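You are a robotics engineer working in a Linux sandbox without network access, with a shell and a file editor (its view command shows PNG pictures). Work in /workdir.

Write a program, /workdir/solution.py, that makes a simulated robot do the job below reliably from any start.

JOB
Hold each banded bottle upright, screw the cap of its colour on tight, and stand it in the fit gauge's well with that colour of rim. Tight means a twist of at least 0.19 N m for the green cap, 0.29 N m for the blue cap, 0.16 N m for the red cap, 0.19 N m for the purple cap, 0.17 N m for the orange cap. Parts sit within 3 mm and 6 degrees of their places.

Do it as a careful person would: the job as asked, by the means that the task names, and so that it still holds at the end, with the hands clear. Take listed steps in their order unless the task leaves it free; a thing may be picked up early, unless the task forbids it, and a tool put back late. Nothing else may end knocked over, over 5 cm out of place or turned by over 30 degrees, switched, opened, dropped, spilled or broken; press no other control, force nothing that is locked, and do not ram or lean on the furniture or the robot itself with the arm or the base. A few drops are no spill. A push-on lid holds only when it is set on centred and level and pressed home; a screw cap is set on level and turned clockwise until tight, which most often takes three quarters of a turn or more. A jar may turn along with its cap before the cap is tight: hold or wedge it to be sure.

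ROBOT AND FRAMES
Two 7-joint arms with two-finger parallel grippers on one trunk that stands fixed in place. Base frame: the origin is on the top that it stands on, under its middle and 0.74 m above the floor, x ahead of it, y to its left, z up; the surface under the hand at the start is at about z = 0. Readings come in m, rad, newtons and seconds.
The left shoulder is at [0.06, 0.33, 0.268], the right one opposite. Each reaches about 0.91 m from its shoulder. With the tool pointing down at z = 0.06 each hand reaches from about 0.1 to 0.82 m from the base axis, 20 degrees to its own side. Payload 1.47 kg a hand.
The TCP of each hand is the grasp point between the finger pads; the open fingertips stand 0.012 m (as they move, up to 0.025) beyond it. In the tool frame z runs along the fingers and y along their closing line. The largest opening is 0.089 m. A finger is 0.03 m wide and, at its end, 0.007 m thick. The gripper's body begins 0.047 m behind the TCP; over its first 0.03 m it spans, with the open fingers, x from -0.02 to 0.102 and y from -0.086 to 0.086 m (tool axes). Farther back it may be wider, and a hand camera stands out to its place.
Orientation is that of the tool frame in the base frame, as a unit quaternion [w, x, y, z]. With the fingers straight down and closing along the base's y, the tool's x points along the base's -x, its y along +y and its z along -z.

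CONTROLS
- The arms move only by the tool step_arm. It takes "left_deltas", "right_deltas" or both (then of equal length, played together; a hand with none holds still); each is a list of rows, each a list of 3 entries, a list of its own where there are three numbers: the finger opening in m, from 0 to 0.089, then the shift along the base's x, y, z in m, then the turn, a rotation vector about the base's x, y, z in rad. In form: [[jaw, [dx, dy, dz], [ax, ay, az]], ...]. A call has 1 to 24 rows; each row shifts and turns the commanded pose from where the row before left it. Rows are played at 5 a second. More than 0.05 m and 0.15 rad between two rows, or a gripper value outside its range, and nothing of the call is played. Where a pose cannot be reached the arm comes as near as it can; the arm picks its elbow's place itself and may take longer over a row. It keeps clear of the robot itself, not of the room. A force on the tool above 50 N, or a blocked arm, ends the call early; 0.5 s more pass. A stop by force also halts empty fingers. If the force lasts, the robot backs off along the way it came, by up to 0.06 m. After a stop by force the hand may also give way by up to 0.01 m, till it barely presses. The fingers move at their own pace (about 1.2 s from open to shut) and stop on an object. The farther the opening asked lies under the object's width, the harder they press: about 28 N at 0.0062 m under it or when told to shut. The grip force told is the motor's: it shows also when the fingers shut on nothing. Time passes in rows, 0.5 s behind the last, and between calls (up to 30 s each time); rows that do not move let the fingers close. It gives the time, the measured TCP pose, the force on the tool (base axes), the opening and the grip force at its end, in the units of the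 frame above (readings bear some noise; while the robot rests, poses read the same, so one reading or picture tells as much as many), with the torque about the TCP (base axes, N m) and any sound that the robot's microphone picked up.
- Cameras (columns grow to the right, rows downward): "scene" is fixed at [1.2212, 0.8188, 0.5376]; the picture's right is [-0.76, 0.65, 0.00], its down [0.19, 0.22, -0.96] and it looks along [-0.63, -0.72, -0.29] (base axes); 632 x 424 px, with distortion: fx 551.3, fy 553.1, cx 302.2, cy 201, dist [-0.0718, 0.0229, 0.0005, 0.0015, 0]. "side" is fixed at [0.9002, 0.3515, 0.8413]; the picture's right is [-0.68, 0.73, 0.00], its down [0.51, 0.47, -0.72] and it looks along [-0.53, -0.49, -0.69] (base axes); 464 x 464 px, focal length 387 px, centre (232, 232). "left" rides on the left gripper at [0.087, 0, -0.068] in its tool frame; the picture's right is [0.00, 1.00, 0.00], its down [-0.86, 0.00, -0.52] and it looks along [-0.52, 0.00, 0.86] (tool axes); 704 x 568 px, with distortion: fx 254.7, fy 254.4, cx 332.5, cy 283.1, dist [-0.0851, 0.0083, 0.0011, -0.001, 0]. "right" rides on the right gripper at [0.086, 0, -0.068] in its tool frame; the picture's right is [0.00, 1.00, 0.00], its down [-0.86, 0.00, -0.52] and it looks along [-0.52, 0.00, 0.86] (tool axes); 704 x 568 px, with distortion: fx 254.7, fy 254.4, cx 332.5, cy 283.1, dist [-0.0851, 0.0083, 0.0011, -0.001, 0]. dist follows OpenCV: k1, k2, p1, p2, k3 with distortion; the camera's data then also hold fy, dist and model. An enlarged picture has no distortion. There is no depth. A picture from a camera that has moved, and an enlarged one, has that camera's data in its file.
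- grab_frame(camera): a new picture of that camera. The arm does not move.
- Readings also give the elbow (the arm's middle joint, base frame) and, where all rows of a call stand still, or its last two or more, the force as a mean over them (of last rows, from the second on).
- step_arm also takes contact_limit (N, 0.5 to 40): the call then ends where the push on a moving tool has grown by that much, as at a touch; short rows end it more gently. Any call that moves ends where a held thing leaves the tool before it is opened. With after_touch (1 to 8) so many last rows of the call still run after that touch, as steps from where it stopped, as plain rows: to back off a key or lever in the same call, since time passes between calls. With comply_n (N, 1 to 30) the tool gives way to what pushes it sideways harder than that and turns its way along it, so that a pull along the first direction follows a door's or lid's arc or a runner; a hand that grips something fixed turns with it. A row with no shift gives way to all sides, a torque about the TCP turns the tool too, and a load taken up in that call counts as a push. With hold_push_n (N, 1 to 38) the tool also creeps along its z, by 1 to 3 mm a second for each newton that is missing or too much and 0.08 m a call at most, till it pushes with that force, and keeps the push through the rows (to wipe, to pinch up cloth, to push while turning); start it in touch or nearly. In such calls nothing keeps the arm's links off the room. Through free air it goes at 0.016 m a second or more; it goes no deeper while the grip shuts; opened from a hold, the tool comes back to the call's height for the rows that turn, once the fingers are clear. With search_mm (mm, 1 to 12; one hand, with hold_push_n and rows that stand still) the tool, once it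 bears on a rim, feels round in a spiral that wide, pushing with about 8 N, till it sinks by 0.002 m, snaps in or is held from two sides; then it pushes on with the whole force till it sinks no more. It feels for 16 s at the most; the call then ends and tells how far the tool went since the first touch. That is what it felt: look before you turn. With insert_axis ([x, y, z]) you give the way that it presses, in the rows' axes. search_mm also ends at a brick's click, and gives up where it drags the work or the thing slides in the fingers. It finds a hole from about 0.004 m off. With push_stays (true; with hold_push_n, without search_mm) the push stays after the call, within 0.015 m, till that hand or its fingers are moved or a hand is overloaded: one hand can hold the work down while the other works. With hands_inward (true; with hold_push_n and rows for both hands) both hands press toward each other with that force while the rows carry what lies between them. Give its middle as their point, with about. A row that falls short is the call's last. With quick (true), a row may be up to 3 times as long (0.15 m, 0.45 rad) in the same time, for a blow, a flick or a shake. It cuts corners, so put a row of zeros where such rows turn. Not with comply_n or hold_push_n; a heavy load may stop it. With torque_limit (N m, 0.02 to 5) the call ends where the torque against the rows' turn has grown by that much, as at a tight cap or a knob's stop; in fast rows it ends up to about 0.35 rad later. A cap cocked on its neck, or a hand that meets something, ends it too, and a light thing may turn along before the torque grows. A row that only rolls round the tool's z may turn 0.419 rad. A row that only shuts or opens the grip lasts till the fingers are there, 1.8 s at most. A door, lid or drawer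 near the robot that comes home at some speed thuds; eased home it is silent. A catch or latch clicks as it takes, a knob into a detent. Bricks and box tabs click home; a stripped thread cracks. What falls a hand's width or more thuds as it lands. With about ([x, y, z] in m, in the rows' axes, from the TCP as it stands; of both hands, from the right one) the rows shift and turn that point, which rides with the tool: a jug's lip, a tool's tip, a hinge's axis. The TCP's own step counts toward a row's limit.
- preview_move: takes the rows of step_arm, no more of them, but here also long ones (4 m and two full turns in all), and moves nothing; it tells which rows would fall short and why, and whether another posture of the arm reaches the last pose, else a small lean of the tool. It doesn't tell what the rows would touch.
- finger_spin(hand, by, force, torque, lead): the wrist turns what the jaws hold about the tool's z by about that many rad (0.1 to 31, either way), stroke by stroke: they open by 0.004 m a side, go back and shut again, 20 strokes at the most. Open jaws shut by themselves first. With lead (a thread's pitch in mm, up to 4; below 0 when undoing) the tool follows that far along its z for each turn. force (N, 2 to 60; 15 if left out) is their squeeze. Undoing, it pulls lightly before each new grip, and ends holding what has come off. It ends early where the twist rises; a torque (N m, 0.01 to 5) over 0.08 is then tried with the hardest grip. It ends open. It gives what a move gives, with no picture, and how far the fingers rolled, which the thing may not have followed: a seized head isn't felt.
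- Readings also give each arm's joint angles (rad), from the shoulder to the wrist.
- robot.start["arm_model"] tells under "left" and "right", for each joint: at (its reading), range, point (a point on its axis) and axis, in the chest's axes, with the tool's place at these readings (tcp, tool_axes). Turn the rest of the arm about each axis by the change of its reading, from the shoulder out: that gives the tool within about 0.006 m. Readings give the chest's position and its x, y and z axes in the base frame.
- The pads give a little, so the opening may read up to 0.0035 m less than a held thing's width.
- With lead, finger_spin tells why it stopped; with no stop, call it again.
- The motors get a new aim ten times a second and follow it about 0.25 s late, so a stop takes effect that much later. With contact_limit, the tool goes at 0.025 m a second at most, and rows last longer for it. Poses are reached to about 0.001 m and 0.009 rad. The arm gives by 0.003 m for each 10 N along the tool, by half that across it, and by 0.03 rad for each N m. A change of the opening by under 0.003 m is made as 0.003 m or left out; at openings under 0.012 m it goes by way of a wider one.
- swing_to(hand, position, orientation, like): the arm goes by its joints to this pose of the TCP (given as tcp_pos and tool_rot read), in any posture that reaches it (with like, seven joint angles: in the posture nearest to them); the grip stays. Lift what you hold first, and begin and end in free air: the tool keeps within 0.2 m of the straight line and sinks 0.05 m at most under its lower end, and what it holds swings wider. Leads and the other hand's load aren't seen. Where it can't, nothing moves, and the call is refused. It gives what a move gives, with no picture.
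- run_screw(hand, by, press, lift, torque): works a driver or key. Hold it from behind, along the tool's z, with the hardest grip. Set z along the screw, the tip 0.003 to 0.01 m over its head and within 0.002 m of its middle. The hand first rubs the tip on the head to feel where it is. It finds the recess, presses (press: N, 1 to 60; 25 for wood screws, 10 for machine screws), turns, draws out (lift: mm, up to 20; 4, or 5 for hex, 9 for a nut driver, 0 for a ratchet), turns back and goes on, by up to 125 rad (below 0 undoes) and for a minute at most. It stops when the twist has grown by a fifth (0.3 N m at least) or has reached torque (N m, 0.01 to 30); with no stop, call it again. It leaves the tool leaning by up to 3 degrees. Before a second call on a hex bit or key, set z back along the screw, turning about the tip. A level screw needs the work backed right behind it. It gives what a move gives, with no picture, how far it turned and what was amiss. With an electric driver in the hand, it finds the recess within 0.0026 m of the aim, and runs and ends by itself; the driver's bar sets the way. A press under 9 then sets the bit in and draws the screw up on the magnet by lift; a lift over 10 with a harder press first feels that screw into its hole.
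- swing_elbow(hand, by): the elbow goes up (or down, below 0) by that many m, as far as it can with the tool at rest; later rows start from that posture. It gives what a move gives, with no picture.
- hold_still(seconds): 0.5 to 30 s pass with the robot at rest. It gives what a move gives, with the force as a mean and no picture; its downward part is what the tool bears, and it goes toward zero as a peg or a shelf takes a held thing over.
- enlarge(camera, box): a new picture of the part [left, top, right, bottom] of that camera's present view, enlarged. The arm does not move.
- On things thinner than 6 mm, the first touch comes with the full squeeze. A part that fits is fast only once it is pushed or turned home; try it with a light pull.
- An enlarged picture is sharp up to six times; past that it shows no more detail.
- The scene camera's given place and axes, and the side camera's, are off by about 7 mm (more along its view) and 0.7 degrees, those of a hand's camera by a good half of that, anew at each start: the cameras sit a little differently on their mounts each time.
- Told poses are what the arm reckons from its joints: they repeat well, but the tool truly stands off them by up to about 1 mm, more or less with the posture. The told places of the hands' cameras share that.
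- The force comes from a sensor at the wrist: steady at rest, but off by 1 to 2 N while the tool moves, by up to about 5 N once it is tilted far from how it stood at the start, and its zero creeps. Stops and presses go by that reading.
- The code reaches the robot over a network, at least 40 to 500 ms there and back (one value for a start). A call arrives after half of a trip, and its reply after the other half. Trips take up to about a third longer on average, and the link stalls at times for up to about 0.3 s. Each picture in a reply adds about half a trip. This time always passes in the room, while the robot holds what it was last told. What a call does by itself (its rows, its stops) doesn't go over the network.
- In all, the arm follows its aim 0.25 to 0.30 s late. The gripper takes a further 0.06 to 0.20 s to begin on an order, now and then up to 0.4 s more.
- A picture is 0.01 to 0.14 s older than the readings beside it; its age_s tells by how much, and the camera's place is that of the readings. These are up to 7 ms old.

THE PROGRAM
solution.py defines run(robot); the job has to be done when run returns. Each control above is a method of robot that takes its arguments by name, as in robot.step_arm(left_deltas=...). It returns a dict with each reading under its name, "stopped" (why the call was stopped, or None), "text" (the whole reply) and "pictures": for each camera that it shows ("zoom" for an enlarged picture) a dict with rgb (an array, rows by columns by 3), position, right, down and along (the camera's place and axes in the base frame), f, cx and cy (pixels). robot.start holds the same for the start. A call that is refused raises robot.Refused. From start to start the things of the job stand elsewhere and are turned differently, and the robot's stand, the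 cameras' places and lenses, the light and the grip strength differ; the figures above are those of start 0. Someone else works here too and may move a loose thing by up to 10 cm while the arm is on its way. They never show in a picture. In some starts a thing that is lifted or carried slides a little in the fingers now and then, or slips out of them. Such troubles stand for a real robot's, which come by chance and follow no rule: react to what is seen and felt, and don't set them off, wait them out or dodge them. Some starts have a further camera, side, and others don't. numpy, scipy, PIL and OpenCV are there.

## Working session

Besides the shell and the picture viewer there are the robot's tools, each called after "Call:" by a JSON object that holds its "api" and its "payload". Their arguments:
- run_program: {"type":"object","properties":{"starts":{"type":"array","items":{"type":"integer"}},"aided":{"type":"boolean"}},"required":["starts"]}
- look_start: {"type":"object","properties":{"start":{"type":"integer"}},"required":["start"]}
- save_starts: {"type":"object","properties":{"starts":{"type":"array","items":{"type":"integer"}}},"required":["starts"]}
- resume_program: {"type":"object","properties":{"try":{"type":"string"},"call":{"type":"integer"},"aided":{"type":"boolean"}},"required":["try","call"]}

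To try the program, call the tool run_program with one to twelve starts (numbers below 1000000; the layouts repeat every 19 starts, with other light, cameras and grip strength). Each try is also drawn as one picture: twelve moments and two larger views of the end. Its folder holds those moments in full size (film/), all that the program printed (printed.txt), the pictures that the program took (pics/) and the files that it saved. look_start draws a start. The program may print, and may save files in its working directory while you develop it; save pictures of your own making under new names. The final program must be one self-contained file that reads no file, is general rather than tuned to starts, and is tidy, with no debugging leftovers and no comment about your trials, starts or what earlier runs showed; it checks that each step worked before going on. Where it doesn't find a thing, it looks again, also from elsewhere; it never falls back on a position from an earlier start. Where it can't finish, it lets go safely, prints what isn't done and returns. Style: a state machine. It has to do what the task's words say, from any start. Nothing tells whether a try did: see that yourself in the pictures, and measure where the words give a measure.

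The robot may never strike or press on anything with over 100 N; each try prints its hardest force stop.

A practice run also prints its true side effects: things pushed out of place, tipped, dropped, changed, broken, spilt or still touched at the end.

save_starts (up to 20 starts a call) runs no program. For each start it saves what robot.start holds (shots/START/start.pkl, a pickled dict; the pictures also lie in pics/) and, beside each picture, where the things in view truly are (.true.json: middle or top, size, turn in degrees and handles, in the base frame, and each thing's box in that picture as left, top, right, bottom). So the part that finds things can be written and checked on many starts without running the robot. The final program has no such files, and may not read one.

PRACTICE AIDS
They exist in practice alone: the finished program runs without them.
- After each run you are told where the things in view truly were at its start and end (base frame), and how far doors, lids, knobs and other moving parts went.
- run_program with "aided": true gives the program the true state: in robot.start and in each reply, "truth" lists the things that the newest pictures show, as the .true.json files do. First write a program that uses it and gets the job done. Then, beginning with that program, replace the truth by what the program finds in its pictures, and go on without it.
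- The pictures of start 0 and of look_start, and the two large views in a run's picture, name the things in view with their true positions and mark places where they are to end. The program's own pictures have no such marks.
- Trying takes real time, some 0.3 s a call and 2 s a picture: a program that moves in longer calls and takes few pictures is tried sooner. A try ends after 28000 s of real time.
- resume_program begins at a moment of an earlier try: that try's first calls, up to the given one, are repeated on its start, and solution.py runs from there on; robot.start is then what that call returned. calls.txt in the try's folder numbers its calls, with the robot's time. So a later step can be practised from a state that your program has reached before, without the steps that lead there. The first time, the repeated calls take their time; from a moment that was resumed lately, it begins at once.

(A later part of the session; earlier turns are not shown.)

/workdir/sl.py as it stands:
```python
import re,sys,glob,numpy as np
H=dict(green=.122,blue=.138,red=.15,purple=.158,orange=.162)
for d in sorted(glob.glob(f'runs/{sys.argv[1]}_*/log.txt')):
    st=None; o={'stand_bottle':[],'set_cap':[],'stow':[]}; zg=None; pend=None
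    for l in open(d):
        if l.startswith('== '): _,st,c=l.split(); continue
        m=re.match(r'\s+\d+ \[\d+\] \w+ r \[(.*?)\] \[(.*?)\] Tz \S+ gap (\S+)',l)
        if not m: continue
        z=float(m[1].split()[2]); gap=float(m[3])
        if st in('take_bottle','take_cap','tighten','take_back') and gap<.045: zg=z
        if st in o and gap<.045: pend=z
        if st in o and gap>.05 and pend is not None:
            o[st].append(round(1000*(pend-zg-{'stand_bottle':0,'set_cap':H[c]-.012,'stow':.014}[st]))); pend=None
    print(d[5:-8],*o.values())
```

```bash
cd /workdir && cat src/p3_vision.py
```

```text
def ramp(values, low, high):
    return np.clip((values - low) / (high - low), 0.0, 1.0)


def sample(image, pixels):
    """Image values at fractional pixels, which may come in any shape (..., 2)."""
    flat = pixels.reshape(-1, 2).astype(np.float32)
    padded = np.resize(flat, (len(flat) // 1024 + 1, 1024, 2))
    values = cv2.remap(image, padded, None, cv2.INTER_LINEAR, borderMode=cv2.BORDER_CONSTANT)
    return values.reshape(-1, *image.shape[2:])[:len(flat)].reshape(*pixels.shape[:-1], *image.shape[2:])


def grid(middle, half, pitch):
    """Points on a level square round `middle`."""
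    steps = np.arange(-round(half / pitch), round(half / pitch) + 1) * pitch
    return middle + np.stack(np.broadcast_arrays(steps[:, None], steps[None, :], 0.0), axis=-1)


class View:
    """A picture with its camera. `mount` is the shared estimate of the camera's shift and turn on the hand."""

    def __init__(self, picture, mount):
        self.rgb = picture["rgb"].astype(np.float32) / 255
        self.hsv = cv2.cvtColor(cv2.GaussianBlur(self.rgb, (0, 0), 0.7), cv2.COLOR_RGB2HSV)
        self.told_position = np.array(picture["position"], float)
        self.told_axes = np.array([picture["right"], picture["down"], picture["along"]], float).T
        self.focal = np.array([picture["f"], picture.get("fy", picture["f"])])
        self.centre = np.array([picture["cx"], picture["cy"]])
        self.dist = picture.get("dist", np.zeros(5))
        self.mount, self.masks = mount, {}

    @property
    def position(self):
        return self.told_position + self.told_axes @ self.mount[:3]

    def project(self, points, mount=None):
        mount = self.mount if mount is None else mount
        local = ((points - self.told_position) @ self.told_axes - mount[:3]) @ rotation(mount[3:])
        depth = np.maximum(local[..., 2], 1e-6)
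        x, y = np.clip(local[..., 0] / depth, -3, 3), np.clip(local[..., 1] / depth, -3, 3)
        k1, k2, p1, p2, k3 = self.dist
        r2 = np.minimum(x * x + y * y, 5.0)
        gain = 1 + k1 * r2 + k2 * r2 ** 2 + k3 * r2 ** 3
        return np.stack([x * gain + 2 * p1 * x * y + p2 * (r2 + 2 * x * x),
                         y * gain + 2 * p2 * x * y + p1 * (r2 + 2 * y * y)], axis=-1) * self.focal + self.centre

    def mask(self, colour):
        """How surely each pixel has that colour, from 0 to 1."""
        if colour not in self.masks:
            hue, saturation, value = cv2.split(self.hsv)
            kind, pale = KINDS[colour], KINDS[colour].pale
            if colour == "orange":      # it has the wood's hue, so it must be well deeper than the wood
                wood = saturation[(np.abs(hue - 33) < 13) & (np.abs(saturation - 0.35) < 0.2) & (value > 0.25)]
                pale = np.clip(np.percentile(np.append(wood, pale), 90) + 0.1, pale, 0.6)
            off = np.abs((hue - kind.hue + 180) % 360 - 180)
            self.masks[colour] = (ramp(off, kind.spread + 3, kind.spread - 3) * ramp(value, 0.05, 0.11)
                                  * ramp(saturation, pale - 0.06, pale + 0.06)).astype(np.float32)
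        return self.masks[colour]


def arc(radius, z, first=-180, last=180, count=24):
    """Points round an upright axis; angle 0 is towards the camera."""
    angles = np.radians(first + (last - first) * (np.arange(count) + 0.5) / count)
    return np.column_stack([radius * np.cos(angles), radius * np.sin(angles), np.full(count, z)])


def facing(view, feet, template):
    """A template set at each foot and turned to face the camera."""
    towards = view.position[:2] - feet[..., :2]
    angle = np.arctan2(towards[..., 1], towards[..., 0])[..., None]
    x, y, z = template.T
    turned = np.broadcast_arrays(np.cos(angle) * x - np.sin(angle) * y, np.sin(angle) * x + np.cos(angle) * y, z)
    return feet[..., None, :] + np.stack(turned, axis=-1)


class Shape:
    """A round coloured part: points that show its colour, points that do not, and its outline.

    All are given from its foot. An edge is (points on it, the same points a little further off the colour).
    """

    def __init__(self, colour, inside, outside, edges):
        self.colour, self.inside, self.outside = colour, np.vstack(inside), np.vstack(outside)
        self.edge, self.beyond = (np.vstack(part) for part in zip(*edges))
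        self.height = float(self.inside[:, 2].mean())

    def score(self, view, feet):
        """How well the part would explain the picture at each foot, up to 1."""
        mask = view.mask(self.colour)
        near = cv2.dilate(mask, np.ones((7, 7), np.uint8))
        likely = sample(near, view.project(facing(view, feet, self.inside[::len(self.inside) // 4]))).mean(-1) > 0.3
        scores = np.zeros(feet.shape[:-1])
        inside, outside = (sample(mask, view.project(facing(view, feet[likely], points))).mean(-1)
                           for points in (self.inside, self.outside))
        scores[likely] = inside - outside
        return scores

    def search(self, view, foot, half):
        """Best-scoring foot near the given one, and its score."""
        for span, pitch in ((half, 0.003), (0.004, 0.001)):
            feet = grid(foot, span, pitch)
            scores = cv2.GaussianBlur(self.score(view, feet), (0, 0), 0.002 / pitch * 0.6)
            foot = feet.reshape(-1, 3)[scores.argmax()]
        return foot, float(self.score(view, foot[None])[0])

    def fit(self, view, foot):
        """Moves the foot, level, till the outline lies on the picture's edges; also gives the share that does."""
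        steps, mask, share = np.arange(-3, 3.1, 0.5), view.mask(self.colour), 0.0
        for _ in range(4):
            points = facing(view, foot, self.edge)
            pixels = view.project(points)
            along = view.project(points + 0.001 * np.cross(UP, points - foot) / CAP_RADIUS) - pixels
            normals = along[:, ::-1] * [1, -1] / np.linalg.norm(along, axis=1)[:, None]
            normals *= np.sign((normals * (view.project(facing(view, foot, self.beyond)) - pixels)).sum(1))[:, None]
            across = pixels[:, None] + steps[None, :, None] * normals[:, None]
            coloured = sample(mask, across)
            change = np.linalg.norm(np.diff(sample(view.rgb, across), axis=1), axis=2)
            weights = change ** 3 + 1e-12
            offsets = weights @ (steps[:-1] + 0.25) / weights.sum(1)
            good = (coloured[:, :3].mean(1) - coloured[:, -2:].mean(1) > 0.4) & (change.sum(1) > 0.08)
            if good.sum() < 10:
                return foot, 0.0
            slopes = [((view.project(points + 0.001 * axis) - pixels) * normals).sum(1) for axis in np.eye(3)[:2]]
            design, offsets = np.column_stack([*slopes, np.ones(len(points))])[good], offsets[good]
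            solution = np.zeros(3)
            for _ in range(4):
                trust = 1 / (1 + ((offsets - design @ solution) / 0.6) ** 2)
                solution = np.linalg.solve(design.T * trust @ design + np.diag([0.05, 0.05, 4.0]), design.T * trust @ offsets)
            foot = foot + 0.001 * np.array([*solution[:2], 0.0])
            share = float((np.abs(offsets - design @ solution) < 0.9).sum() / len(points))
        return foot, share

    def locate(self, view, foot, half=0.012, least=0.4):
        """Its foot near the given one, or None if the picture does not show it clearly there."""
        foot, score = self.search(view, foot, half)
        if score < least:
            return None
        foot, share = self.fit(view, foot)
        return foot if share > (0.3 if score > 0.85 else 0.45) else None


def cap_shape(colour):
    radius, top = CAP_RADIUS, CAP_HEIGHT
    return Shape(colour, [arc(radius - 0.004, top, count=16), arc(radius / 3, top, count=4)],
                 [arc(radius + 0.005, 0, -90, 90, 10), arc(radius + 0.005, top, 90, 270, 10)],
                 [(arc(radius, 0, -80, 80), arc(radius + 0.001, 0, -80, 80)),
                  (arc(radius, top, 90, 270), arc(radius + 0.001, top, 90, 270))])


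def rim_shape(colour):
    inner, top = KINDS[colour].radius + 0.0015, RIM_TOP - WELL_FLOOR
    outer, low = inner + RIM_WIDTH, top - 0.004
    return Shape(colour, [arc((inner + outer) / 2, top - 0.001)],
                 [arc(outer + 0.004, low, -90, 90, 8), arc(outer + 0.004, top, 90, 270, 8), arc(inner - 0.005, low, count=16)],
                 [(arc(outer, low, -80, 80), arc(outer + 0.001, low, -80, 80)),
                  (arc(outer, top, 90, 270), arc(outer + 0.001, top, 90, 270)),
                  (arc(inner, low, 90, 270), arc(inner - 0.001, low, 90, 270))])


def band_shape(colour):
    radius = KINDS[colour].radius
    low, high = KINDS[colour].band + np.array([-0.5, 0.5]) * BAND_WIDTH
    beside = [(0, side * (radius + 0.006), z) for side in (-1, 1) for z in np.linspace(low, high, 4)]
    return Shape(colour, [arc(radius, z, -80, 80, 9) for z in np.linspace(low + 0.004, high - 0.004, 4)],
                 [arc(radius, low - 0.007, -70, 70, 8), arc(radius, high + 0.007, -45, 45, 5), beside],
                 [(arc(radius, low, -85, 85, 36), arc(radius, low - 0.001, -85, 85, 36)),
                  (arc(radius, high, -55, 55, 16), arc(radius, high + 0.001, -55, 55, 16))])


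CAPS, RIMS, BANDS = ({colour: make(colour) for colour in KINDS} for make in (cap_shape, rim_shape, band_shape))
RING_COLOURS = [colour for colour in KINDS if colour != "blue"]   # the blue rim is lost against the blue plate
TABLE_GRID = grid(np.array([0.45, -0.2, 0.0]), 0.6, 0.004)


def evidence(shape, views, z):
    """Score of a shape all over the table: its best view, helped by its second best."""
    scores = np.sort([np.zeros(TABLE_GRID.shape[:2])] + [shape.score(view, TABLE_GRID + z * UP) for view in views], axis=0)
    return scores[-1] + 0.5 * np.maximum(scores[-2], 0)


def wells_at(middle, heading):
    return {colour: at_height(middle, WELL_FLOOR) + rotation(heading * UP) @ [*kind.well, 0] for colour, kind in KINDS.items()}


def gauge_pose(wells):
    """Middle and heading of the gauge whose wells best fit the given ones (two or more)."""
    model = np.array([complex(*KINDS[colour].well) for colour in wells])
    seen = np.array([complex(*well[:2]) for well in wells.values()])
    heading = np.angle(((seen - seen.mean()) * np.conj(model - model.mean())).sum())
    middle = seen.mean() - np.exp(1j * heading) * model.mean()
    return np.array([middle.real, middle.imag, 0.0]), float(heading)


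def outside_box(points, middle, heading, half):
    """Level distance from points to a rectangle."""
    local = np.abs(((points - middle) @ rotation(heading * UP))[..., :2]) - half
    return np.linalg.norm(np.maximum(local, 0), axis=-1)


def gauge_marks(filled):
    """What shows where each well is, its rim or its bottle's cap, and how far over the well's floor."""
    marks = {colour: (RIMS[colour], 0.0) for colour in RING_COLOURS}
    return marks | {colour: (CAPS[colour], KINDS[colour].height - CAP_SEAT) for colour in filled}


def sight_wells(views, wells, filled):
    """Measured places of the wells whose marks show near the given ones."""
    seen = {}
    for colour, (shape, lift) in gauge_marks(filled).items():
        feet = [shape.locate(view, wells[colour] + lift * UP) for view in views
                if norm((wells[colour] - view.position)[:2]) < 0.36]
        feet = [foot for foot in feet if foot is not None]
        if feet:
            seen[colour] = np.median(feet, axis=0) - lift * UP
    return seen


def find_gauge(views, filled):
    """The wells' rough places from the pattern of their marks, or None."""
    maps = {colour: cv2.dilate(evidence(shape, views, WELL_FLOOR + lift), np.ones((3, 3)))
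            for colour, (shape, lift) in gauge_marks(filled).items()}
    best, wells = 1.2, None
    for heading in np.radians(np.arange(0, 360, 3)):
        offsets = wells_at(np.zeros(3), heading)
        total = sum(np.roll(maps[colour], -np.round(offsets[colour][:2] / 0.004).astype(int), (0, 1)) for colour in maps)
        if total.max() > best:
            best, wells = total.max(), wells_at(TABLE_GRID.reshape(-1, 3)[total.argmax()], heading)
    return wells


def measure_gauge(views, filled):
    """The wells' exact places, or None unless two marks or more agree on them."""
    rough = find_gauge(views, filled)
    seen = {} if rough is None else sight_wells(views, rough, filled)
    if len(seen) < 2:
        return None
    wells = wells_at(*gauge_pose(seen))
    return wells if np.median([norm(seen[colour] - wells[colour]) for colour in seen]) < 0.003 else None


def find_loose(shape, views, z, allowed):
    """The rough foot of a cap or a bottle on the allowed part of the table, or None."""
    scores = evidence(shape, views, z) * allowed
    return TABLE_GRID.reshape(-1, 3)[scores.argmax()] + z * UP if scores.max() > 0.5 else None


def span_to(points):
    """Level distance from each place on the table to the nearest of the points."""
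    return np.min([np.linalg.norm((TABLE_GRID - point)[..., :2], axis=-1) for point in points], axis=0)


def value_at(chart, point):
    return float(chart.flat[span_to([point]).argmin()])


def bare_room(views, wells):
    """How far each place is from anything but bare wood and the gauge. The median of the views takes out glare."""
    warmth = []
    for view in views:
        pixels, (rows, columns, _) = view.project(TABLE_GRID), view.rgb.shape
        red, _, blue = np.moveaxis(sample(view.rgb, pixels), -1, 0)
        shown = (pixels > 2).all(-1) & (pixels < [columns - 3, 0.55 * rows]).all(-1)
        shown &= np.linalg.norm(TABLE_GRID - view.position, axis=-1) < 0.55
        warmth.append(np.ma.array((red - blue) / (red + blue + 0.02), mask=~shown))
    warmth = np.ma.median(np.ma.stack(warmth), axis=0).filled(-1).astype(np.float32)
    off_gauge = outside_box(TABLE_GRID, *gauge_pose(wells), GAUGE_HALF)
    wood = np.percentile(warmth[(off_gauge > 0.01) & (off_gauge < 0.05) & (warmth > -1)], 60)
    covered = ((np.abs(cv2.medianBlur(warmth, 3) - wood - 0.03) > 0.1) & (off_gauge > 0)).astype(np.uint8)
    solid = cv2.morphologyEx(covered, cv2.MORPH_OPEN, np.ones((5, 5), np.uint8))
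    covered = np.where(off_gauge < 0.015, solid, covered)
    return cv2.distanceTransform(1 - covered, cv2.DIST_L2, 5) * 0.004 - 0.002


def calibrate(views, marks):
    """Finds how the camera sits on the hand from marks (shape, rough foot) seen in many views."""
    mount, feet = views[0].mount, np.array([foot for _, foot in marks])
    lifts = np.array([shape.height * UP for shape, _ in marks])
    for half in (0.024, 0.006):
        sightings = []
        for view in views:
            found = {i: shape.locate(view, feet[i], half) for i, (shape, _) in enumerate(marks)
                     if norm(feet[i] - view.position) < 0.5}
            seen = [i for i in found if found[i] is not None]
            if seen:
                sightings.append((view, seen, view.project(np.array([found[i] for i in seen]) + lifts[seen])))
        if sum(len(seen) for _, seen, _ in sightings) < 3 * len(marks):
            raise Trouble("too few marks were seen to calibrate the camera")

        def misfit(values):
            points = feet + lifts + np.pad(values[6:].reshape(-1, 2), ((0, 0), (0, 1)))
            errors = [(view.project(points[seen], values[:6]) - pixels).ravel() for view, seen, pixels in sightings]
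            return np.concatenate([*errors, values[:3] / 0.02, values[3:6] / 0.025, values[6:] / 0.2])

        result = least_squares(misfit, np.r_[mount, np.zeros(2 * len(marks))], loss="soft_l1", f_scale=0.4, x_scale=0.001)
        mount[:] = result.x[:6]
        feet[:, :2] += result.x[6:].reshape(-1, 2)
```

```bash
cd /workdir && cat src/p4_plan.py; cat src/dev_log.py src/dev_fault.py lg.sh
```

```text
class World:
    """Where things are believed to be."""

    def __init__(self):
        self.bottles = {}       # colour: middle of the foot
        self.caps = {}          # colour: middle of the underside, where it last lay loose
        self.wells = {}         # colour: middle of the floor
        self.room = None        # for each place on the table, the radius of bare wood round it
        self.capped = set()     # colours whose cap is on its bottle
        self.stowed = set()     # colours whose bottle is in its well

    def place_gauge(self, wells):
        self.wells = wells
        self.bottles.update({colour: wells[colour] for colour in self.stowed})

    def loose_caps(self):
        return {colour: foot for colour, foot in self.caps.items() if colour not in self.capped}

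    def loose_bottles(self):
        return {colour: foot for colour, foot in self.bottles.items() if colour not in self.stowed}

    def off_gauge(self):
        return outside_box(TABLE_GRID, *gauge_pose(self.wells), GAUGE_HALF)

    def footing(self, point):
        """The point on what is under it: a well's floor, a tray or the table."""
        if value_at(self.off_gauge(), point) == 0:
            return at_height(point, WELL_FLOOR)
        return at_height(point, 0.0 if value_at(self.room, point) > 0.01 else TRAY_FLOOR)

    def posts(self, *without):
        """What stands on the table, but for the things at some places, as upright cylinders (x, y, radius, top)."""
        posts = [(*well[:2], KINDS[colour].radius + 0.011, RIM_TOP) for colour, well in self.wells.items()]
        posts += [(*cap[:2], CAP_RADIUS, cap[2] + CAP_HEIGHT) for cap in self.loose_caps().values()]
        posts += [post for colour, foot in self.bottles.items() for post in bottle_posts(colour, foot)]
        return np.array([post for post in posts if all(norm(post[:2] - place[:2]) > 0.01 for place in without)])


def bottle_posts(colour, foot):
    top = foot[2] + KINDS[colour].height
    return [(*foot[:2], KINDS[colour].radius, top - SHOULDER_DEPTH + 0.008), (*foot[:2], CAP_RADIUS, top + 0.005)]


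def bottle_balls(colour, foot):
    kind = KINDS[colour]
    rim = [(*(foot + heading_vector(a) * (kind.radius - 0.008) + 0.008 * UP), 0.009) for a in np.arange(6) * np.pi / 3]
    return np.array(rim + [(*(foot + z * UP), kind.radius) for z in np.arange(0.03, kind.height - 0.04, 0.02)])


def neck_grip(mouth, heading, tilt):
    """Pose that puts the pads on a bottle's neck, above its ring."""
    rise = 0.023 * np.cos(tilt) + 0.015 * np.sin(abs(tilt)) - 0.015
    return mouth + rise * UP - 0.01 * np.sin(tilt) * heading_vector(heading), tool_axes(heading, tilt)


def cap_grip(foot, heading, tilt):
    return neck_grip(foot + (CAP_HEIGHT + 0.001) * UP, heading, tilt)


def body_grip(stand, heading, back=0.0):
    """Pose that puts the pads round the body of a bottle on the stand, from the side, or that far back from there."""
    axes = tool_axes(heading, np.radians(87))
    return at_height(stand, 0.066) - (0.009 + back) * axes[:, 2], axes


class Load:
    """What the right hand has just gripped: where its foot stood, and how it rides with the tool."""

    def __init__(self, origin, balls, arm):
        self.origin, self.tilt = origin, stance(arm.axes)[1]
        self.hang = (origin - arm.position) @ arm.axes * [1, 0, 1]
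        self.balls = np.column_stack([(balls[:, :3] - origin) @ arm.axes + self.hang, balls[:, 3]])


class Planner:
    """Finds postures and ways that keep clear of the things, the room and the other arm."""

    MARGIN = 0.012
    VISE_TURN = 2.6     # the left arm's first joint: its shoulder housing then points away from the work
    VISE_BACK = 0.09    # how far the left hand waits from the stand

    def __init__(self, world, left, right):
        self.world, self.left, self.right = world, left, right
        self.chosen, self.shunned = [], []      # the last pose picked, and those that led to trouble

    # Clearance

    def obstacles(self, left_joints=None):
        """What the right arm has to keep off. The robot itself stops short of its own links, hence their margin."""
        joints, chain = self.left.joints if left_joints is None else left_joints, self.left.chain
        return np.vstack([MAST, chain.links(joints) + [0, 0, 0, self.MARGIN], chain.hand(joints, WIDE)])

    def clearance(self, arm, joints, posts, balls, end):
        """Least gap round an arm whose hand and load are the balls `end`, in tool axes."""
        links, end = arm.chain.links(joints), placed(end, *arm.chain.forward(joints)[:2])
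        bulk = np.vstack([links[6:], end])
        behind = BACK_LIMIT - (bulk[:, :3] @ BACKWARD + bulk[:, 3]).max()
        return min(gap_to_posts(bulk, posts), gap_between(bulk, balls), gap_between(end, links[:9]) - self.MARGIN, behind)

    def way_is_clear(self, way, posts, balls, end):
        for first, last in zip(way, way[1:]):
            count = 3 + int(np.abs(last - first)[:6].max() / 0.04 + abs(last[6] - first[6]) / 0.25)
            if any(self.clearance(self.right, joints, posts, balls, end) < self.MARGIN / 2
                   for joints in np.linspace(first, last, count)):
                return False
        return True

    # Poses of the right hand, each as (position, axes, cost)

    def posture(self, position, axes):
        """The right arm's joints for a pose, with the elbow up."""
        bearing = self.right.bearing(position)
        roll = np.clip(wrap(bearing - stance(axes)[0]), -2.9, 2.9)
        return self.right.chain.inverse(position, axes, [bearing, -0.1, 0, 1.5, 0, 1.2, roll], pinned=2)

    def headings(self, point, prefer=None):
        """Headings that the wrist can roll to at a point, each with its cost."""
        bearing = self.right.bearing(point)
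        prefer = bearing if prefer is None else prefer
        return [(heading, 0.002 * abs(wrap(heading - prefer))) for heading in bearing + np.radians(np.arange(-150, 151, 15))]

    def poses(self, point, tilt=0.0, hang=(0, 0, 0), prefer=None):
        """Poses all round that put a point of the tool, `hang`, at a place."""
        return [(point - tool_axes(heading, tilt) @ hang, tool_axes(heading, tilt), cost)
                for heading, cost in self.headings(point, prefer)]

    def cap_poses(self, foot, tilts=(0, 0.35, -0.35, 0.6, -0.6)):
        """Poses all round that grip a cap; they lean only to get room."""
        return [(*cap_grip(foot, heading, tilt), cost + 0.03 * abs(tilt))
                for tilt in tilts for heading, cost in self.headings(foot)]

    def neck_poses(self, mouth):
        """Poses that take a bottle by its neck; they lean to reach far."""
        bearing = self.right.bearing(mouth)
        return [(*neck_grip(mouth, bearing + askew, tilt), 0.01 * abs(tilt) + 0.001 * abs(askew))
                for tilt in np.radians([0, 15, 30, 40, 50, 58, -20, -35])
                for askew in ((0, 0.3, -0.3) if tilt > 0 else (0, 0.8, -0.8, 1.57, -1.57))]

    def view_poses(self, colour, foot, tried):
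        """Poses that show a bottle's band aslant; those behind another bottle or near a tried one cost most."""
        band = foot + KINDS[colour].band * UP
        posts, poses = self.world.posts(foot), []
        for sight in np.radians(np.arange(0, 360, 20)):
            camera = at_height(band - 0.2 * heading_vector(sight), 0.295)
            line = np.array([(*(band + (camera - band) * t), 0.03) for t in np.linspace(0.1, 0.7, 7)])
            hidden = max(0.0, -gap_to_posts(line, posts)) + 0.05 * any(norm(camera - place) < 0.12 for place in tried)
            for heading, tilt, most in ((sight + np.pi, 0.0, 2.6), (sight, 0.95, 0.9)):
                position = camera - tool_axes(heading, tilt) @ CAMERA_IN_TOOL
                askew = abs(wrap(heading - self.right.bearing(position)))
                if askew < most:
                    poses.append((position, tool_axes(heading, tilt), hidden + 0.002 * askew))
        return poses

    def clearest(self, poses, posts, balls, rise):
        """The pose with most room for least cost that the hand can also go up from by `rise`, or None."""
        best, best_score, end = None, -1.0, hand_balls(NARROW)
        for position, axes, cost in sorted(poses, key=lambda pose: pose[2]):
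            if 0.025 - cost <= best_score:
                break
            cost += 0.02 * sum(norm(position - place) < 0.02 and norm(axes - turn) < 0.8 for place, turn in self.shunned)
            gap = 0.025
            for height in (rise, 0.0, rise / 2) if rise else (0.0,):
                joints = self.posture(position + height * UP, axes)
                gap = -1.0 if joints is None else min(gap, self.clearance(self.right, joints, posts, balls, end))
                if gap <= 0 or gap - cost <= best_score:
                    break
            else:
                best, best_score = (position, axes), gap - cost
        return best

    def best_pose(self, poses, *without, rise=0.2):
        best = self.clearest(poses, self.world.posts(*without), self.obstacles(), rise)
        if best is None:
            raise Trouble(f"there is no room for the hand at {poses[0][0].round(2)}")
        self.chosen = [best]
        return best

    # Ways of the right hand

    @staticmethod
    def highest(position, height, solve):
        """Joints for the highest place over `position`, up to `height`, that `solve` finds joints for."""
        for z in [*np.arange(height, position[2], -0.02), position[2]]:
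            joints = solve(at_height(position, z))
            if joints is not None:
                return joints
        return None

    def approach(self, position, axes, load=None):
        """Takes the right hand straight up till it is above everything, and across to over a pose."""
        arm, posts, balls = self.right, self.world.posts(*([load.origin] if load else [])), self.obstacles()
        end = np.vstack([hand_balls(arm.gap), *([load.balls] if load else [])])
        hanging = max((end[:, 3] - end[:, :3] @ turn[2]).max() for turn in (arm.axes, axes))
        for height in np.arange(TALLEST + self.MARGIN + hanging, 0.46, 0.02):
            first = self.highest(arm.position, height, lambda at: arm.chain.inverse(at, arm.axes, arm.joints))
            first, last = arm.joints if first is None else first, self.highest(position, height, lambda at: self.posture(at, axes))
            if last is None:
                break
            bends = ([0, -0.25, 0, 0, 0, 0.25, 0], [0, 0.1, 0, -0.35, 0, -0.45, 0]) if height > 0.33 else ()
            for way in [[first, last]] + [[first, (first + last) / 2 + bend, last] for bend in bends]:
                if self.way_is_clear(way, posts, balls, end):
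                    rise = arm.chain.forward(first)[0][2] - arm.position[2]
                    if rise > 0.005:
                        arm.rise(rise)
                    for joints in way[1:]:
                        arm.swing(joints)
                    return
        raise Trouble(f"there is no clear way to {position.round(3)}")

    def travel(self, position, axes, load=None):
        self.approach(position, axes, load)
        self.right.creep(position, axes)

    # The stand, where the left hand holds a bottle

    def vise_posture(self, position, axes):
        seed = [self.VISE_TURN, -1.0, -2.5, 1.7, 0.6, 1.6, -2.4]
        return self.left.chain.inverse(position, axes, seed, pinned=0)

    def vise_gap(self, colour, stand, heading):
        """Least room that the left arm has when it holds that bottle on the stand, or waits for it."""
        posts = self.world.posts(self.world.bottles[colour])
        postures = [self.vise_posture(*body_grip(stand, heading, back)) for back in (0, self.VISE_BACK)]
        if any(joints is None or joints[3] < 0.75 for joints in postures):
            return -1.0
        return min(0.04, *(self.clearance(self.left, joints, posts, MAST, hand_balls(WIDE)) for joints in postures))

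    def stand_suits(self, colour, stand, heading):
        """Whether the bottle has room on the stand, the hands round it, and the right hand at its cap meanwhile."""
        world, posts = self.world, self.world.posts(self.world.bottles[colour])
        mouth = stand + KINDS[colour].height * UP
        if self.posture(at_height(stand, 0.26), tool_axes(self.right.bearing(stand))) is None:
            return False
        turning = np.vstack([placed(hand_balls(NARROW), mouth + 0.007 * UP, tool_axes(a)) for a in np.arange(12) * np.pi / 6])
        if min(value_at(np.minimum(world.room, world.off_gauge()), stand) - 0.022, self.vise_gap(colour, stand, heading),
               gap_to_posts(np.vstack([turning, bottle_balls(colour, stand)]), posts)) <= 0:
            return False
        if colour in world.capped:
            return True
        posts = np.vstack([world.posts(world.bottles[colour], world.caps[colour]), bottle_posts(colour, stand)])
        balls = self.obstacles(self.vise_posture(*body_grip(stand, heading)))
        return self.clearest(self.cap_poses(world.caps[colour]), posts, balls, 0.2) is not None

    def choose_stand(self, colour):
        """The roomiest bare place that suits, best between the caps and the gauge, and the left hand's heading there."""
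        world, wells, along = self.world, list(self.world.wells.values()), TABLE_GRID @ SIDEWAYS
        caps = [*world.loose_caps().values()] or [self.left.chain.shoulder]
        others = [foot for other, foot in world.loose_bottles().items() if other != colour] or [self.right.chain.shoulder]
        ends = [np.mean(things, axis=0) @ SIDEWAYS for things in (caps, wells)]
        room = np.minimum(world.room, world.off_gauge())
        margin = np.min([room - 0.029, span_to(wells) - 0.095, span_to(caps) - 0.085, span_to(others) - 0.15,
                         -TABLE_GRID @ BACKWARD - 0.23, along - ends[0], ends[1] - along + 0.035,
                         0.63 - span_to([self.right.chain.shoulder]), 0.64 - span_to([self.left.chain.shoulder])], axis=0)
        margin[room < 0.024] = -1.0
        while margin.max() > -0.05:
            stand = TABLE_GRID.reshape(-1, 3)[margin.argmax()]
            heading = max(np.radians([-135, -125, -145, -115, -155, -105, -165, -95]),
                          key=lambda heading: round(self.vise_gap(colour, stand, heading), 3))
            if self.stand_suits(colour, stand, heading):
                return stand, heading
            margin[span_to([stand]) < 0.025] = -1.0
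        raise Trouble("there is no bare place to cap the bottle on")


# ---- development logging (not part of the final program)
np.set_printoptions(precision=4,suppress=True,linewidth=220)
TRUTH={}; LOG=open('log.txt','w'); N=[0]
def log(*a): print(*a,file=LOG,flush=True)
_call=Link.call
def _logged(self,control,**a):
    r=_call(self,control,**a); N[0]+=1
    for t in r.get('truth',[]) or []: TRUTH[t['name']]=t
    R=self.readings; h='left' if 'left_deltas' in a or a.get('hand')=='left' else 'right'
    ex=[l[:160] for l in r['text'].split('\n') if l and not l.startswith(('left_','right_','chest','time','right joints','left joints','stopped'))]
    if control in('grab_frame','enlarge'): log(f'  {N[0]} pic',a['camera'])
    else: log(f"  {N[0]} [{R['time']:.0f}] {control[:5]} {h[0]}",*(np.array(R[h+k]) for k in('_tcp_pos','_wrist_force')),'Tz',R[h+'_wrist_torque'][2],'gap',R[h+'_finger_gap'],'j7 %.2f'%R[h+'_joint angles'][6],{k:v for k,v in a.items() if k not in('left_deltas','right_deltas','hand','position','orientation','like')} or '',(r.get('stopped') or '')[:110],ex or '')
    return r
Link.call=_logged
def _wrap(name):
    f=getattr(Job,name)
    def g(self):
        log(f'== {name} {self.colour}')
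        try: return f(self)
        except Trouble as t:
            log('!! TROUBLE',t); print(f'   at call {N[0]}')
            for cam in('scene','right','left'): self.link.call('grab_frame',camera=cam)
            for n in(f'{self.colour} cap',f'{self.colour} banded bottle'): log('!!  ',TRUTH.get(n))
            raise
        finally:
            c=self.colour
            if c and name in('find_bottle','find_cap','feel_neck'):
                n=c+(' cap' if name=='find_cap' else ' banded bottle'); b={'find_cap':self.world.caps.get(c),'find_bottle':self.world.bottles.get(c),'feel_neck':self.mouth}[name]
                log('   belief',b,'truth',TRUTH.get(n,{}).get('centre'))
            if name=='survey': log('   stand',self.stand,self.vise_heading,self.mounts['right'],self.world.bottles,self.world.caps,self.world.wells)
    setattr(Job,name,g)
for _s in State:
    if _s is not State.END: _wrap(_s.name.lower())


# ---- development fault injection (not part of the final program)
import os,json
def _layout(job):
    p=np.array(job.link.robot.start['right_tcp_pos'])
    return min(LAYOUTS,key=lambda k:norm(p-LAYOUTS[k]))
COUNT=Counter()
def _inject(name):
    f=getattr(Job,name)
    def g(self):
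        fault=FAULTS.get(_layout(self),''); COUNT[name]+=1; n=COUNT[name]; k=len(self.world.stowed); w=self.world
        def once(tag):
            COUNT[tag]+=1; return COUNT[tag]==1
        if fault=='gauge' and (name,k) in(('stand_bottle',1),('stow',2),('stow',4),('inspect',4),('stow',0)) and once((name,k)):
            d=heading_vector(n*2.0+k)*.08; w.place_gauge({c:p+d for c,p in w.wells.items()}); print('inject gauge',name,k,d)
        if fault=='setcap' and name=='set_cap' and k==2 and COUNT['x']<3: COUNT['x']+=1; raise Trouble('injected')
        if fault=='stow' and name=='stow' and k==1 and COUNT['x']<3: COUNT['x']+=1; raise Trouble('injected')
        if fault=='stow' and name=='stand_bottle' and k==3 and COUNT['y']<3: COUNT['y']+=1; raise Trouble('injected')
        if fault=='stow' and name=='tighten': self.LEAST_TURN=20 if k==4 and once('c') else 3.5
        if fault=='tilt' and name=='find_cap':
            t=[.35,-.35,.6,-.6,.35][k]; cp=Planner.cap_poses
            self.plan.cap_poses=lambda foot,tilts=None: cp(self.plan,foot,[t])
        if fault=='tilt' and name=='take_back':
            t=[.6,-.6,.35,-.35,.6][k]; cp=Planner.cap_poses
            self.plan.cap_poses=lambda foot,tilts=None: cp(self.plan,foot,tilts or [t])
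        if fault=='dropcap' and name=='set_cap' and k in(0,1,2) and once((name,k)):
            self.right.rise([.01,.04,.12][k]); self.right.set_jaws(.05); self.right.set_jaws(0); print('inject drop',k)
        if fault=='dropbottle' and name=='stand_bottle' and k in(1,2,3) and once((name,k)):
            self.right.rise([0,.01,.03,.08][k]); self.right.set_jaws(.05); self.right.rise(.04); self.right.set_jaws(0); print('inject drop',k)
        return f(self)
    setattr(Job,name,g)
for _s in State:
    if _s is not State.END: _inject(_s.name.lower())
LAYOUTS={0: [0.432, -0.301, 0.298], 1: [0.457, -0.462, 0.335], 2: [0.412, -0.351, 0.259], 3: [0.337, -0.317, 0.358], 4: [0.386, -0.376, 0.292], 5: [0.423, -0.46, 0.262], 6: [0.26, -0.676, 0.276], 7: [0.442, -0.497, 0.282], 8: [0.46, -0.41, 0.287], 9: [0.388, -0.339, 0.331], 10: [0.307, -0.476, 0.263], 11: [0.434, -0.471, 0.268], 12: [0.379, -0.517, 0.349], 13: [0.429, -0.475, 0.275], 14: [0.36, -0.29, 0.332], 15: [0.232, -0.692, 0.291], 16: [0.366, -0.362, 0.34], 17: [0.416, -0.362, 0.28], 18: [0.354, -0.298, 0.324]}
FAULTS={0:'gauge',1:'setcap',2:'stow',3:'tilt',4:'dropcap',6:'dropbottle',12:'gauge',13:'setcap'}
#!/bin/bash
# lg.sh dir first last : compact log between call numbers
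awk -v a=$2 -v b=$3 '{ if ($1 ~ /^[0-9]+$/) n=$1; if (n>=a && n<=b) print }' runs/$1/log.txt | sed "s/stopped in row/STOP/; s/(right hand): //; s/the force on the tool changed.*/touch/; s/  */ /g; s/'//g" | cut -c1-${4:-170}
```

```bash
cd /workdir && ls runs/016_start2 runs/016_start2/pics | head -60; ./lg.sh runs/016_start2 40 70 260
```

```text
runs/016_start2:
calls.txt
film
film.png
log.txt
pics
printed.txt
solution.py

runs/016_start2/pics:
000_left.json
000_left.png
000_right.json
000_right.png
000_scene.json
000_scene.png
000_side.json
000_side.png
010_right.json
010_right.png
014_right.json
014_right.png
021_right.json
021_right.png
027_right.json
027_right.png
032_right.json
032_right.png
037_right.json
037_right.png
041_right.json
041_right.png
044_right.json
044_right.png
048_right.json
048_right.png
052_right.json
052_right.png
068_scene.json
068_scene.png
069_right.json
069_right.png
070_left.json
070_left.png
077_right.json
077_right.png
080_right.json
080_right.png
084_right.json
084_right.png
088_right.json
088_right.png
094_right.json
094_right.png
099_right.json
099_right.png
103_right.json
103_right.png
109_right.json
109_right.pngawk: fatal: cannot open file `runs/runs/016_start2/log.txt' for reading: No such file or directory
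```

```bash
cd /workdir && ./lg.sh 016_start2 48 100 300; cat runs/016_start2/printed.txt
```

```text
 48 [102] swing l [0.4559 0.0974 0.2213] [ 0.2 -0.2 0.2] Tz -0.08 gap 0.0861 j7 -2.16 
 49 [103] swing l [0.456 0.0983 0.1305] [ 0. -0.2 0.2] Tz -0.05 gap 0.0861 j7 -2.21 
 50 [106] step_ l [0.4557 0.0973 0.0717] [0.1 0. 0.4] Tz -0.04 gap 0.0861 j7 -2.25 {contact_limit: 8} 
== stand_bottle purple
 51 [108] step_ r [ 0.4513 -0.4183 0.3675] [-0.1 -0.3 0. ] Tz 0.0 gap 0.034 j7 0.00 
 52 [110] swing r [ 0.4824 -0.195 0.3718] [ 0. 0. -0.2] Tz -0.01 gap 0.034 j7 0.00 
 53 [111] swing r [0.3918 0.02 0.3689] [0.2 0.4 0. ] Tz 0.0 gap 0.0 j7 0.01 stopped the held thing left the tool; the commanded pose is now the measured one [heard: thud]
!! TROUBLE the right arm did not swing as planned (stopped the held thing left the tool; the commanded pose is now the measured one)
 54 pic scene
 55 pic right
 56 pic left
!! {name: purple cap, centre: [0.21, 0.11, 0.013], size: [0.042, 0.042, 0.018], yaw: 57.0, tilt: 0, foot_top_z: [0.004, 0.022]}
!! {name: purple banded bottle, centre: [0.411, 0.007, 0.079], size: [0.056, 0.056, 0.158], yaw: -30.0, tilt: 0, foot_top_z: [0.0, 0.158]}
== recover purple
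 57 [113] step_ r [0.393 0.0183 0.3686] [ 0. -0.1 -0.1] Tz -0.01 gap 0.054 j7 0.01 
 58 [114] step_ l [0.4557 0.0976 0.0718] [ 0.1 -0.2 0.3] Tz -0.07 gap 0.0861 j7 -2.25 
 59 [115] step_ l [0.4557 0.0976 0.0718] [ 0.1 -0.1 0.4] Tz -0.05 gap 0.0861 j7 -2.25 {contact_limit: 8} 
== find_bottle purple
 60 [118] swing r [ 0.5597 -0.4558 0.2269] [0.3 0. 0.2] Tz 0.0 gap 0.054 j7 0.09 
 61 [119] step_ r [ 0.558 -0.4576 0.2269] [ 0. -0.2 0. ] Tz -0.01 gap 0.054 j7 0.09 {contact_limit: 8} 
 62 pic right
 63 [121] swing r [ 0.509 -0.517 0.227] [ 0.1 -0.1 0.1] Tz -0.01 gap 0.054 j7 0.64 
 64 [122] step_ r [ 0.5087 -0.516 0.2269] [ 0.3 0. -0.1] Tz -0.01 gap 0.054 j7 0.65 {contact_limit: 8} 
 65 pic right
 66 [124] swing r [ 0.5766 -0.5182 0.3303] [-0.6 -1.3 0.7] Tz 0.1 gap 0.054 j7 0.00 
 67 [125] step_ r [ 0.5766 -0.5182 0.33 ] [-0.7 -1.3 0.7] Tz 0.1 gap 0.054 j7 0.00 {contact_limit: 8} 
 68 pic right
 69 [127] swing r [ 0.5482 -0.4055 0.324 ] [-0.2 -1.9 0. ] Tz 0.15 gap 0.054 j7 0.81 
 70 [129] swing r [ 0.5081 -0.2901 0.3195] [-1.7 -2.3 0.1] Tz 0.36 gap 0.054 j7 1.61 
 71 [129] step_ r [ 0.5087 -0.2911 0.3208] [-1.2 -2.4 0.5] Tz 0.33 gap 0.054 j7 1.59 {contact_limit: 8} 
 72 pic right
 73 [132] swing r [ 0.4798 -0.3997 0.2817] [ 0. -1.9 0.6] Tz 0.13 gap 0.054 j7 0.51 
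 74 [134] swing r [ 0.4577 -0.4805 0.2813] [-1. -0.8 1.1] Tz 0.05 gap 0.054 j7 -0.53 
 75 [136] swing r [ 0.4289 -0.5883 0.3202] [-1.9 -1.4 1. ] Tz 0.19 gap 0.054 j7 -1.60 
 76 [137] step_ r [ 0.429 -0.5882 0.3202] [-1.9 -1.3 1.1] Tz 0.19 gap 0.054 j7 -1.60 {contact_limit: 8} 
 77 pic right
 78 [139] swing r [ 0.5073 -0.3799 0.3219] [-2.1 -0.4 2. ] Tz -0.06 gap 0.054 j7 -0.79 
 79 [141] swing r [ 0.4952 -0.2131 0.3299] [-0.8 0.2 1. ] Tz -0.02 gap 0.054 j7 -0.00 
 80 [142] step_ r [ 0.4939 -0.214 0.3294] [-0.7 -0.1 1.1] Tz -0.01 gap 0.054 j7 -0.00 {contact_limit: 8} 
 81 pic right
 82 [143] swing r [ 0.4513 -0.4933 0.332 ] [-0.5 -1.6 1. ] Tz 0.09 gap 0.054 j7 -0.00 
 83 [145] swing r [ 0.2595 -0.6763 0.3299] [ 0.1 -2. -0.9] Tz 0.06 gap 0.054 j7 0.02 
 84 [146] step_ r [ 0.2596 -0.6763 0.3299] [ 0. -2.1 -0.6] Tz 0.07 gap 0.054 j7 0.01 {contact_limit: 8} 
 85 pic right
 86 [149] swing r [ 0.4326 -0.5058 0.3301] [-0.3 -1.4 0.6] Tz 0.09 gap 0.054 j7 0.01 
 87 [150] swing r [ 0.4748 -0.2578 0.3302] [-0.6 -0.1 0.8] Tz -0.01 gap 0.054 j7 0.00 
 88 [152] swing r [ 0.3648 -0.0269 0.3298] [-0.3 0.1 0.3] Tz 0.0 gap 0.054 j7 0.00 
 89 [154] step_ r [ 0.3632 -0.0256 0.3298] [-0.4 0.1 0.5] Tz -0.02 gap 0.054 j7 0.00 {contact_limit: 8} 
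 90 pic right
 91 [156] swing r [0.2037 0.065 0.3301] [-1.5 1.3 1.4] Tz -0.14 gap 0.054 j7 -0.02 
 92 [156] step_ r [0.2036 0.065 0.3299] [-1. 1.4 1. ] Tz -0.12 gap 0.054 j7 -0.01 {contact_limit: 8} 
 93 pic right
 94 [159] swing r [ 0.4987 -0.1256 0.3373] [-1.1 -0.1 1.5] Tz -0.03 gap 0.054 j7 0.00 
 95 [161] swing r [ 0.577 -0.5168 0.3296] [-0.2 -1.3 0.8] Tz 0.08 gap 0.054 j7 0.01 
 96 [163] step_ r [ 0.5767 -0.5195 0.3306] [-0.7 -1.5 0.8] Tz 0.11 gap 0.054 j7 0.00 {contact_limit: 8} 
 97 pic right
 98 [165] swing r [ 0.5488 -0.4065 0.324 ] [-0.3 -1.9 0.1] Tz 0.15 gap 0.054 j7 0.80 
 99 [167] swing r [ 0.5078 -0.2905 0.32 ] [-1.1 -2.2 0.1] Tz 0.29 gap 0.054 j7 1.61 
 100 [168] step_ r [ 0.5081 -0.2906 0.32 ] [-1.2 -2. 0.5] Tz 0.28 gap 0.054 j7 1.61 {contact_limit: 8} 
   at call 53
STAND_BOTTLE (purple): the right arm did not swing as planned (stopped (right hand): the held thing left the tool; the commanded pose is now the measured one)
STOW (blue): injected
STOW (blue): injected
STOW (blue): injected
STAND_BOTTLE (orange): injected
STAND_BOTTLE (orange): injected
STAND_BOTTLE (orange): injected
   at call 509
PLACE_VISE (orange): there is no bare place to cap the bottle on
   at call 512
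PLACE_VISE (orange): there is no bare place to cap the bottle on
   at call 515
PLACE_VISE (orange): there is no bare place to cap the bottle on
   at call 740
TIGHTEN (red): the cap bore too early and has been turned back
   at call 745
FEEL_NECK (red): there is no clear way to [0.386 0.028 0.192]
green: tightened to 0.32 N m and standing in its well
blue: tightened to 0.43 N m and standing in its well
red: tightened to 0.25 N m and standing in its well
purple: tightened to 0.30 N m and standing in its well
orange: tightened to 0.28 N m and standing in its well
```

```bash
cd /workdir && grep -l "left the tool" runs/*/log.txt runs/*/printed.txt 2>/dev/null; grep -c "" runs/*/calls.txt | awk -F: '$2>400' | wc -l; ls runs | tr '\n' ' '; grep -h "thud" runs/*/log.txt | cut -c1-200; python3 sl.py '01[2-9]' | tail -30
```

```text
runs/016_start2/log.txt
runs/016_start2/printed.txt
27
002_start0 003_start1 004_start1 005_start1 006_start14 006_start15 006_start17 006_start18 006_start2 006_start3 006_start6 006_start8 008_start10 009_start10 010_start10 011_start100 011_start1001 011_start19 011_start20 011_start23 011_start26 011_start28 011_start31 011_start32 011_start33 011_start35 011_start36 012_start0 012_start10 013_start39 013_start40 013_start41 013_start42 013_start43 013_start44 013_start45 013_start46 013_start47 013_start49 013_start50 013_start51 014_start47 015_start41 015_start43 015_start47 015_start49 015_start52 015_start53 015_start55 015_start56 016_start0 016_start1 016_start12 016_start13 016_start2 016_start3 016_start4 016_start6   53 [111] swing r [0.3918 0.02   0.3689] [0.2 0.4 0. ] Tz 0.0 gap 0.0 j7 0.01  stopped (right hand): the held thing left the tool; the commanded pose is now the measured one ['heard: thud']
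  448 [904] step_ r [ 0.3085 -0.0147  0.1508] [-0.1  0.1  0.2] Tz 0.0 gap 0.0496 j7 -0.01   ['heard: thud']
012_start0 [0, -4, -4, 0, -4, 0] [-3, -3, -3, -3, -2] [0, 0, 0, 0, 0]
012_start10 [0, -4, -4, -4, 0] [-2, -2, -3, -2, -7] [0, 0, 0, 0, 0]
013_start39 [-4, -4, -4, 0, -4] [-7, -2, -2, -2, -3] [0, 0, -1, 0, 0]
013_start40 [0, -4, -4, -4, -4] [-2, -2, -3, 1, -3] [0, 0, 0, 0, 1]
013_start41 [0] [-3] []
013_start42 [0, -4, -4, -4, -4] [-2, -3, -3, -3, -2] [0, 0, 0, 0, 0]
013_start43 [0] [-2] []
013_start44 [0, -4, -4, -4, 0] [-3, -3, -2, -6, -2] [0, 0, 0, 0, 0]
013_start45 [0, -4, 0, -4, -4] [-3, -3, -3, -2, -3] [0, 0, 0, 0, 0]
013_start46 [0, -4, -4, 0, -4] [-2, -2, -2, -2, -3] [0, 0, 0, 0, 0]
013_start47 [0] [] []
013_start49 [-4, -4, 0, -4, -3] [-3, -3, -3, -3, -3] [0, 0, 0, 0]
013_start50 [0, -4, -4, -4, -4] [-3, -3, -3, -3, -2] [0, 0, 0, 0, 0]
013_start51 [0, -4, -4, 0, -4] [-2, -3, -2, -3, -2] [0, 0, 0, 0, 0]
015_start41 [0, -4, -4, 0, -4] [-2, -3, -3, -2, -2] [0, 0, 0, 0, 0]
015_start43 [0, -4, -4, -4, -4] [-3, -2, -3, -2, -3] [0, 0, 0, 0, 0]
015_start47 [0, -4, -4, -4, 0] [-2, -2, -3, -2, -3] [0, 0, 1, 0, 0]
015_start49 [-4, -4, 0, -4, -4] [-2, -3, -2, -3, -3] [0, 0, 0, 0, 0]
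015_start52 [0, -4, -4, -5, 0] [-3, -5, -3, -3, -3] [0, 0, 0, 0, 0]
015_start53 [-4, 0, -4, -4, -4] [-2, -2, -2, -5, -8] [0, 0, 0, 0, 0]
015_start55 [-4, 0, -4, -4, 0] [-8, -3, -3, -3, -3] [0, 0, 0, 0, 0]
015_start56 [0, -4, -4, -4, -4] [-5, -4, -3, -3, -6] [0, 0, 0, 0, 0]
016_start0 [0, -4, -4, 0, -4] [-3, -2, -2, -2, -2] [0, 0, 0, 0, 0]
016_start1 [-4, -4, 0, 0, 0, -4] [-3, -2, -3, -6, -3] [0, 0, 5, 0, 0]
016_start12 [0, -4, -4, -4, -4] [-2, -3, -3, -2, -3] [0, 0, 0, 0, 0]
016_start13 [0, -4, -4, 0, 0, -3] [-2, -3, -6, -3, -3] [0, 0, 0, 0, 0]
016_start2 [0, -4, 0, -4, -4, -4] [-2, -3, -3, -3, -4] [0, 0, 0, 0, 0]
016_start3 [0, -4, -4, 0, -4] [-2, -2, -2, -2, -2] [0, 0, 0, 0, 0]
016_start4 [0, 0, -4, -4, -4, -4] [-2, -2, -2, -2, -2] [0, 0, 0, 0, 0]
016_start6 [0, -4, -4, -4, 0] [-2, -3, -2, -3, -3] [0, 0, 0, 0, 0]
```

```bash
cd /workdir && ./lg.sh 016_start2 728 756 220; sed -n 1,5p runs/016_start2/calls.txt | cut -c1-200
```

```text
 728 [1324] step_ r [0.3845 0.0271 0.1621] [ 0.4 -0.1 -0.2] Tz 0.0 gap 0.0511 j7 -0.40 
 729 [1325] step_ r [0.3847 0.0267 0.1622] [ 0.5 -0.2 0.2] Tz -0.01 gap 0.0416 j7 -0.41 
 730 [1326] step_ r [0.3846 0.0268 0.1621] [ 0.2 -0.2 0.2] Tz 0.09 gap 0.0416 j7 -0.37 
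 731 [1326] step_ r [0.3846 0.0268 0.1621] [ 0.1 -0.2 0.3] Tz 0.13 gap 0.0416 j7 -0.32 
 732 [1327] step_ r [0.3845 0.0269 0.1621] [ 0.1 -0.3 0.3] Tz 0.17 gap 0.0416 j7 -0.27 
 733 [1329] step_ r [0.3845 0.0268 0.162 ] [ 0.2 -0.2 0.1] Tz -0.01 gap 0.0503 j7 -0.26 
 734 [1329] step_ r [0.3845 0.0268 0.162 ] [ 0.2 -0.2 0.1] Tz -0.01 gap 0.0503 j7 -0.26 
 735 [1332] step_ r [0.3851 0.027 0.1617] [ 0.2 -0.3 0.1] Tz 0.0 gap 0.0503 j7 2.75 
 736 [1332] step_ r [0.3843 0.0268 0.1618] [ 0.3 -0.2 0. ] Tz -0.01 gap 0.0503 j7 2.74 
 737 [1334] step_ r [0.3843 0.0271 0.1619] [ 0.8 -1.1 0.4] Tz -0.01 gap 0.0412 j7 2.75 
 738 [1339] step_ r [0.3845 0.0276 0.1638] [ 1.2 -0.5 3.1] Tz -0.05 gap 0.0412 j7 -0.83 {hold_push_n: 2} 
 739 [1344] step_ r [0.385 0.027 0.1655] [ 1.1 -1.4 2.6] Tz 0.01 gap 0.0412 j7 -3.08 {hold_push_n: 2} [right hand out of reach, approached as far as the arm can: row 21 (row 21: joint 7 at its end (1 is at the shoulder);
 740 [1345] step_ r [0.3847 0.0269 0.1655] [ 0.7 -1.5 2.6] Tz 0.01 gap 0.0412 j7 -3.06 {hold_push_n: 2} [right hand out of reach, approached as far as the arm can: row 1 (row 1: joint 7 at its end (1 is at the shoulder);
!! TROUBLE the cap bore too early and has been turned back
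 741 pic scene
 742 pic right
 743 pic left
!! {name: red cap, centre: [0.385, 0.028, 0.148], size: [0.042, 0.042, 0.018], yaw: 152.0, tilt: 0, foot_top_z: [0.139, 0.157]}
!! {name: red banded bottle, centre: [0.385, 0.028, 0.075], size: [0.053, 0.053, 0.15], yaw: 57.0, tilt: 0, foot_top_z: [0.0, 0.15]}
== recover red
 744 [1346] step_ r [0.3843 0.0271 0.1639] [ 0.1 -0.3 0. ] Tz -0.01 gap 0.0536 j7 -3.06 
 745 [1347] step_ r [0.3836 0.0274 0.2141] [ 0.3 -0.1 0.1] Tz -0.01 gap 0.0536 j7 -3.06 
== feel_neck red
!! TROUBLE there is no clear way to [0.386 0.028 0.192]
 746 pic scene
 747 pic right
 748 pic left
!! {name: red cap, centre: [0.385, 0.027, 0.148], size: [0.042, 0.042, 0.018], yaw: 153.0, tilt: 0, foot_top_z: [0.139, 0.157]}
!! {name: red banded bottle, centre: [0.385, 0.027, 0.075], size: [0.053, 0.053, 0.15], yaw: 57.0, tilt: 0, foot_top_z: [0.0, 0.15]}
 belief [0.386 0.028 0.15 ] truth [0.385, 0.027, 0.075]
== recover red
 749 [1351] step_ r [0.3838 0.0273 0.2144] [ 0.3 -0.2 0.2] Tz -0.01 gap 0.0536 j7 -3.06 
 750 [1352] step_ r [0.3837 0.0271 0.2643] [ 0.2 -0.3 0. ] Tz -0.01 gap 0.0536 j7 -3.06 
== feel_neck red
 751 [1355] swing r [0.2634 0.0446 0.1372] [ 0.6 -1.5 -1.1] Tz -0.06 gap 0.0536 j7 -2.04 
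 752 [1357] swing r [0.3031 0.0225 0.1517] [ 1.4 -1.8 -1.6] Tz -0.15 gap 0.0536 j7 -0.99 
 753 [1359] swing r [0.3859 0.0285 0.3444] [ 0.3 -0.3 0.3] Tz -0.01 gap 0.0536 j7 0.05 
 754 [1366] step_ r [0.3862 0.0279 0.1917] [ 0. -0.2 0.2] Tz -0.01 gap 0.0536 j7 0.06 {contact_limit: 8} 
 755 [1367] step_ r [0.3863 0.0277 0.1919] [ 0. -0.1 0.2] Tz 0.0 gap 0.0536 j7 0.05 
 756 [1370] step_ r [0.3859 0.0277 0.1573] [ 0.1 -0.3 0.3] Tz 0.0 gap 0.0536 j7 0.06 {contact_limit: 4} 
1 1.5 s step_arm
2 2.3 s step_arm
3 3.8 s swing_to
4 7.6 s swing_to
5 9.9 s swing_to
```

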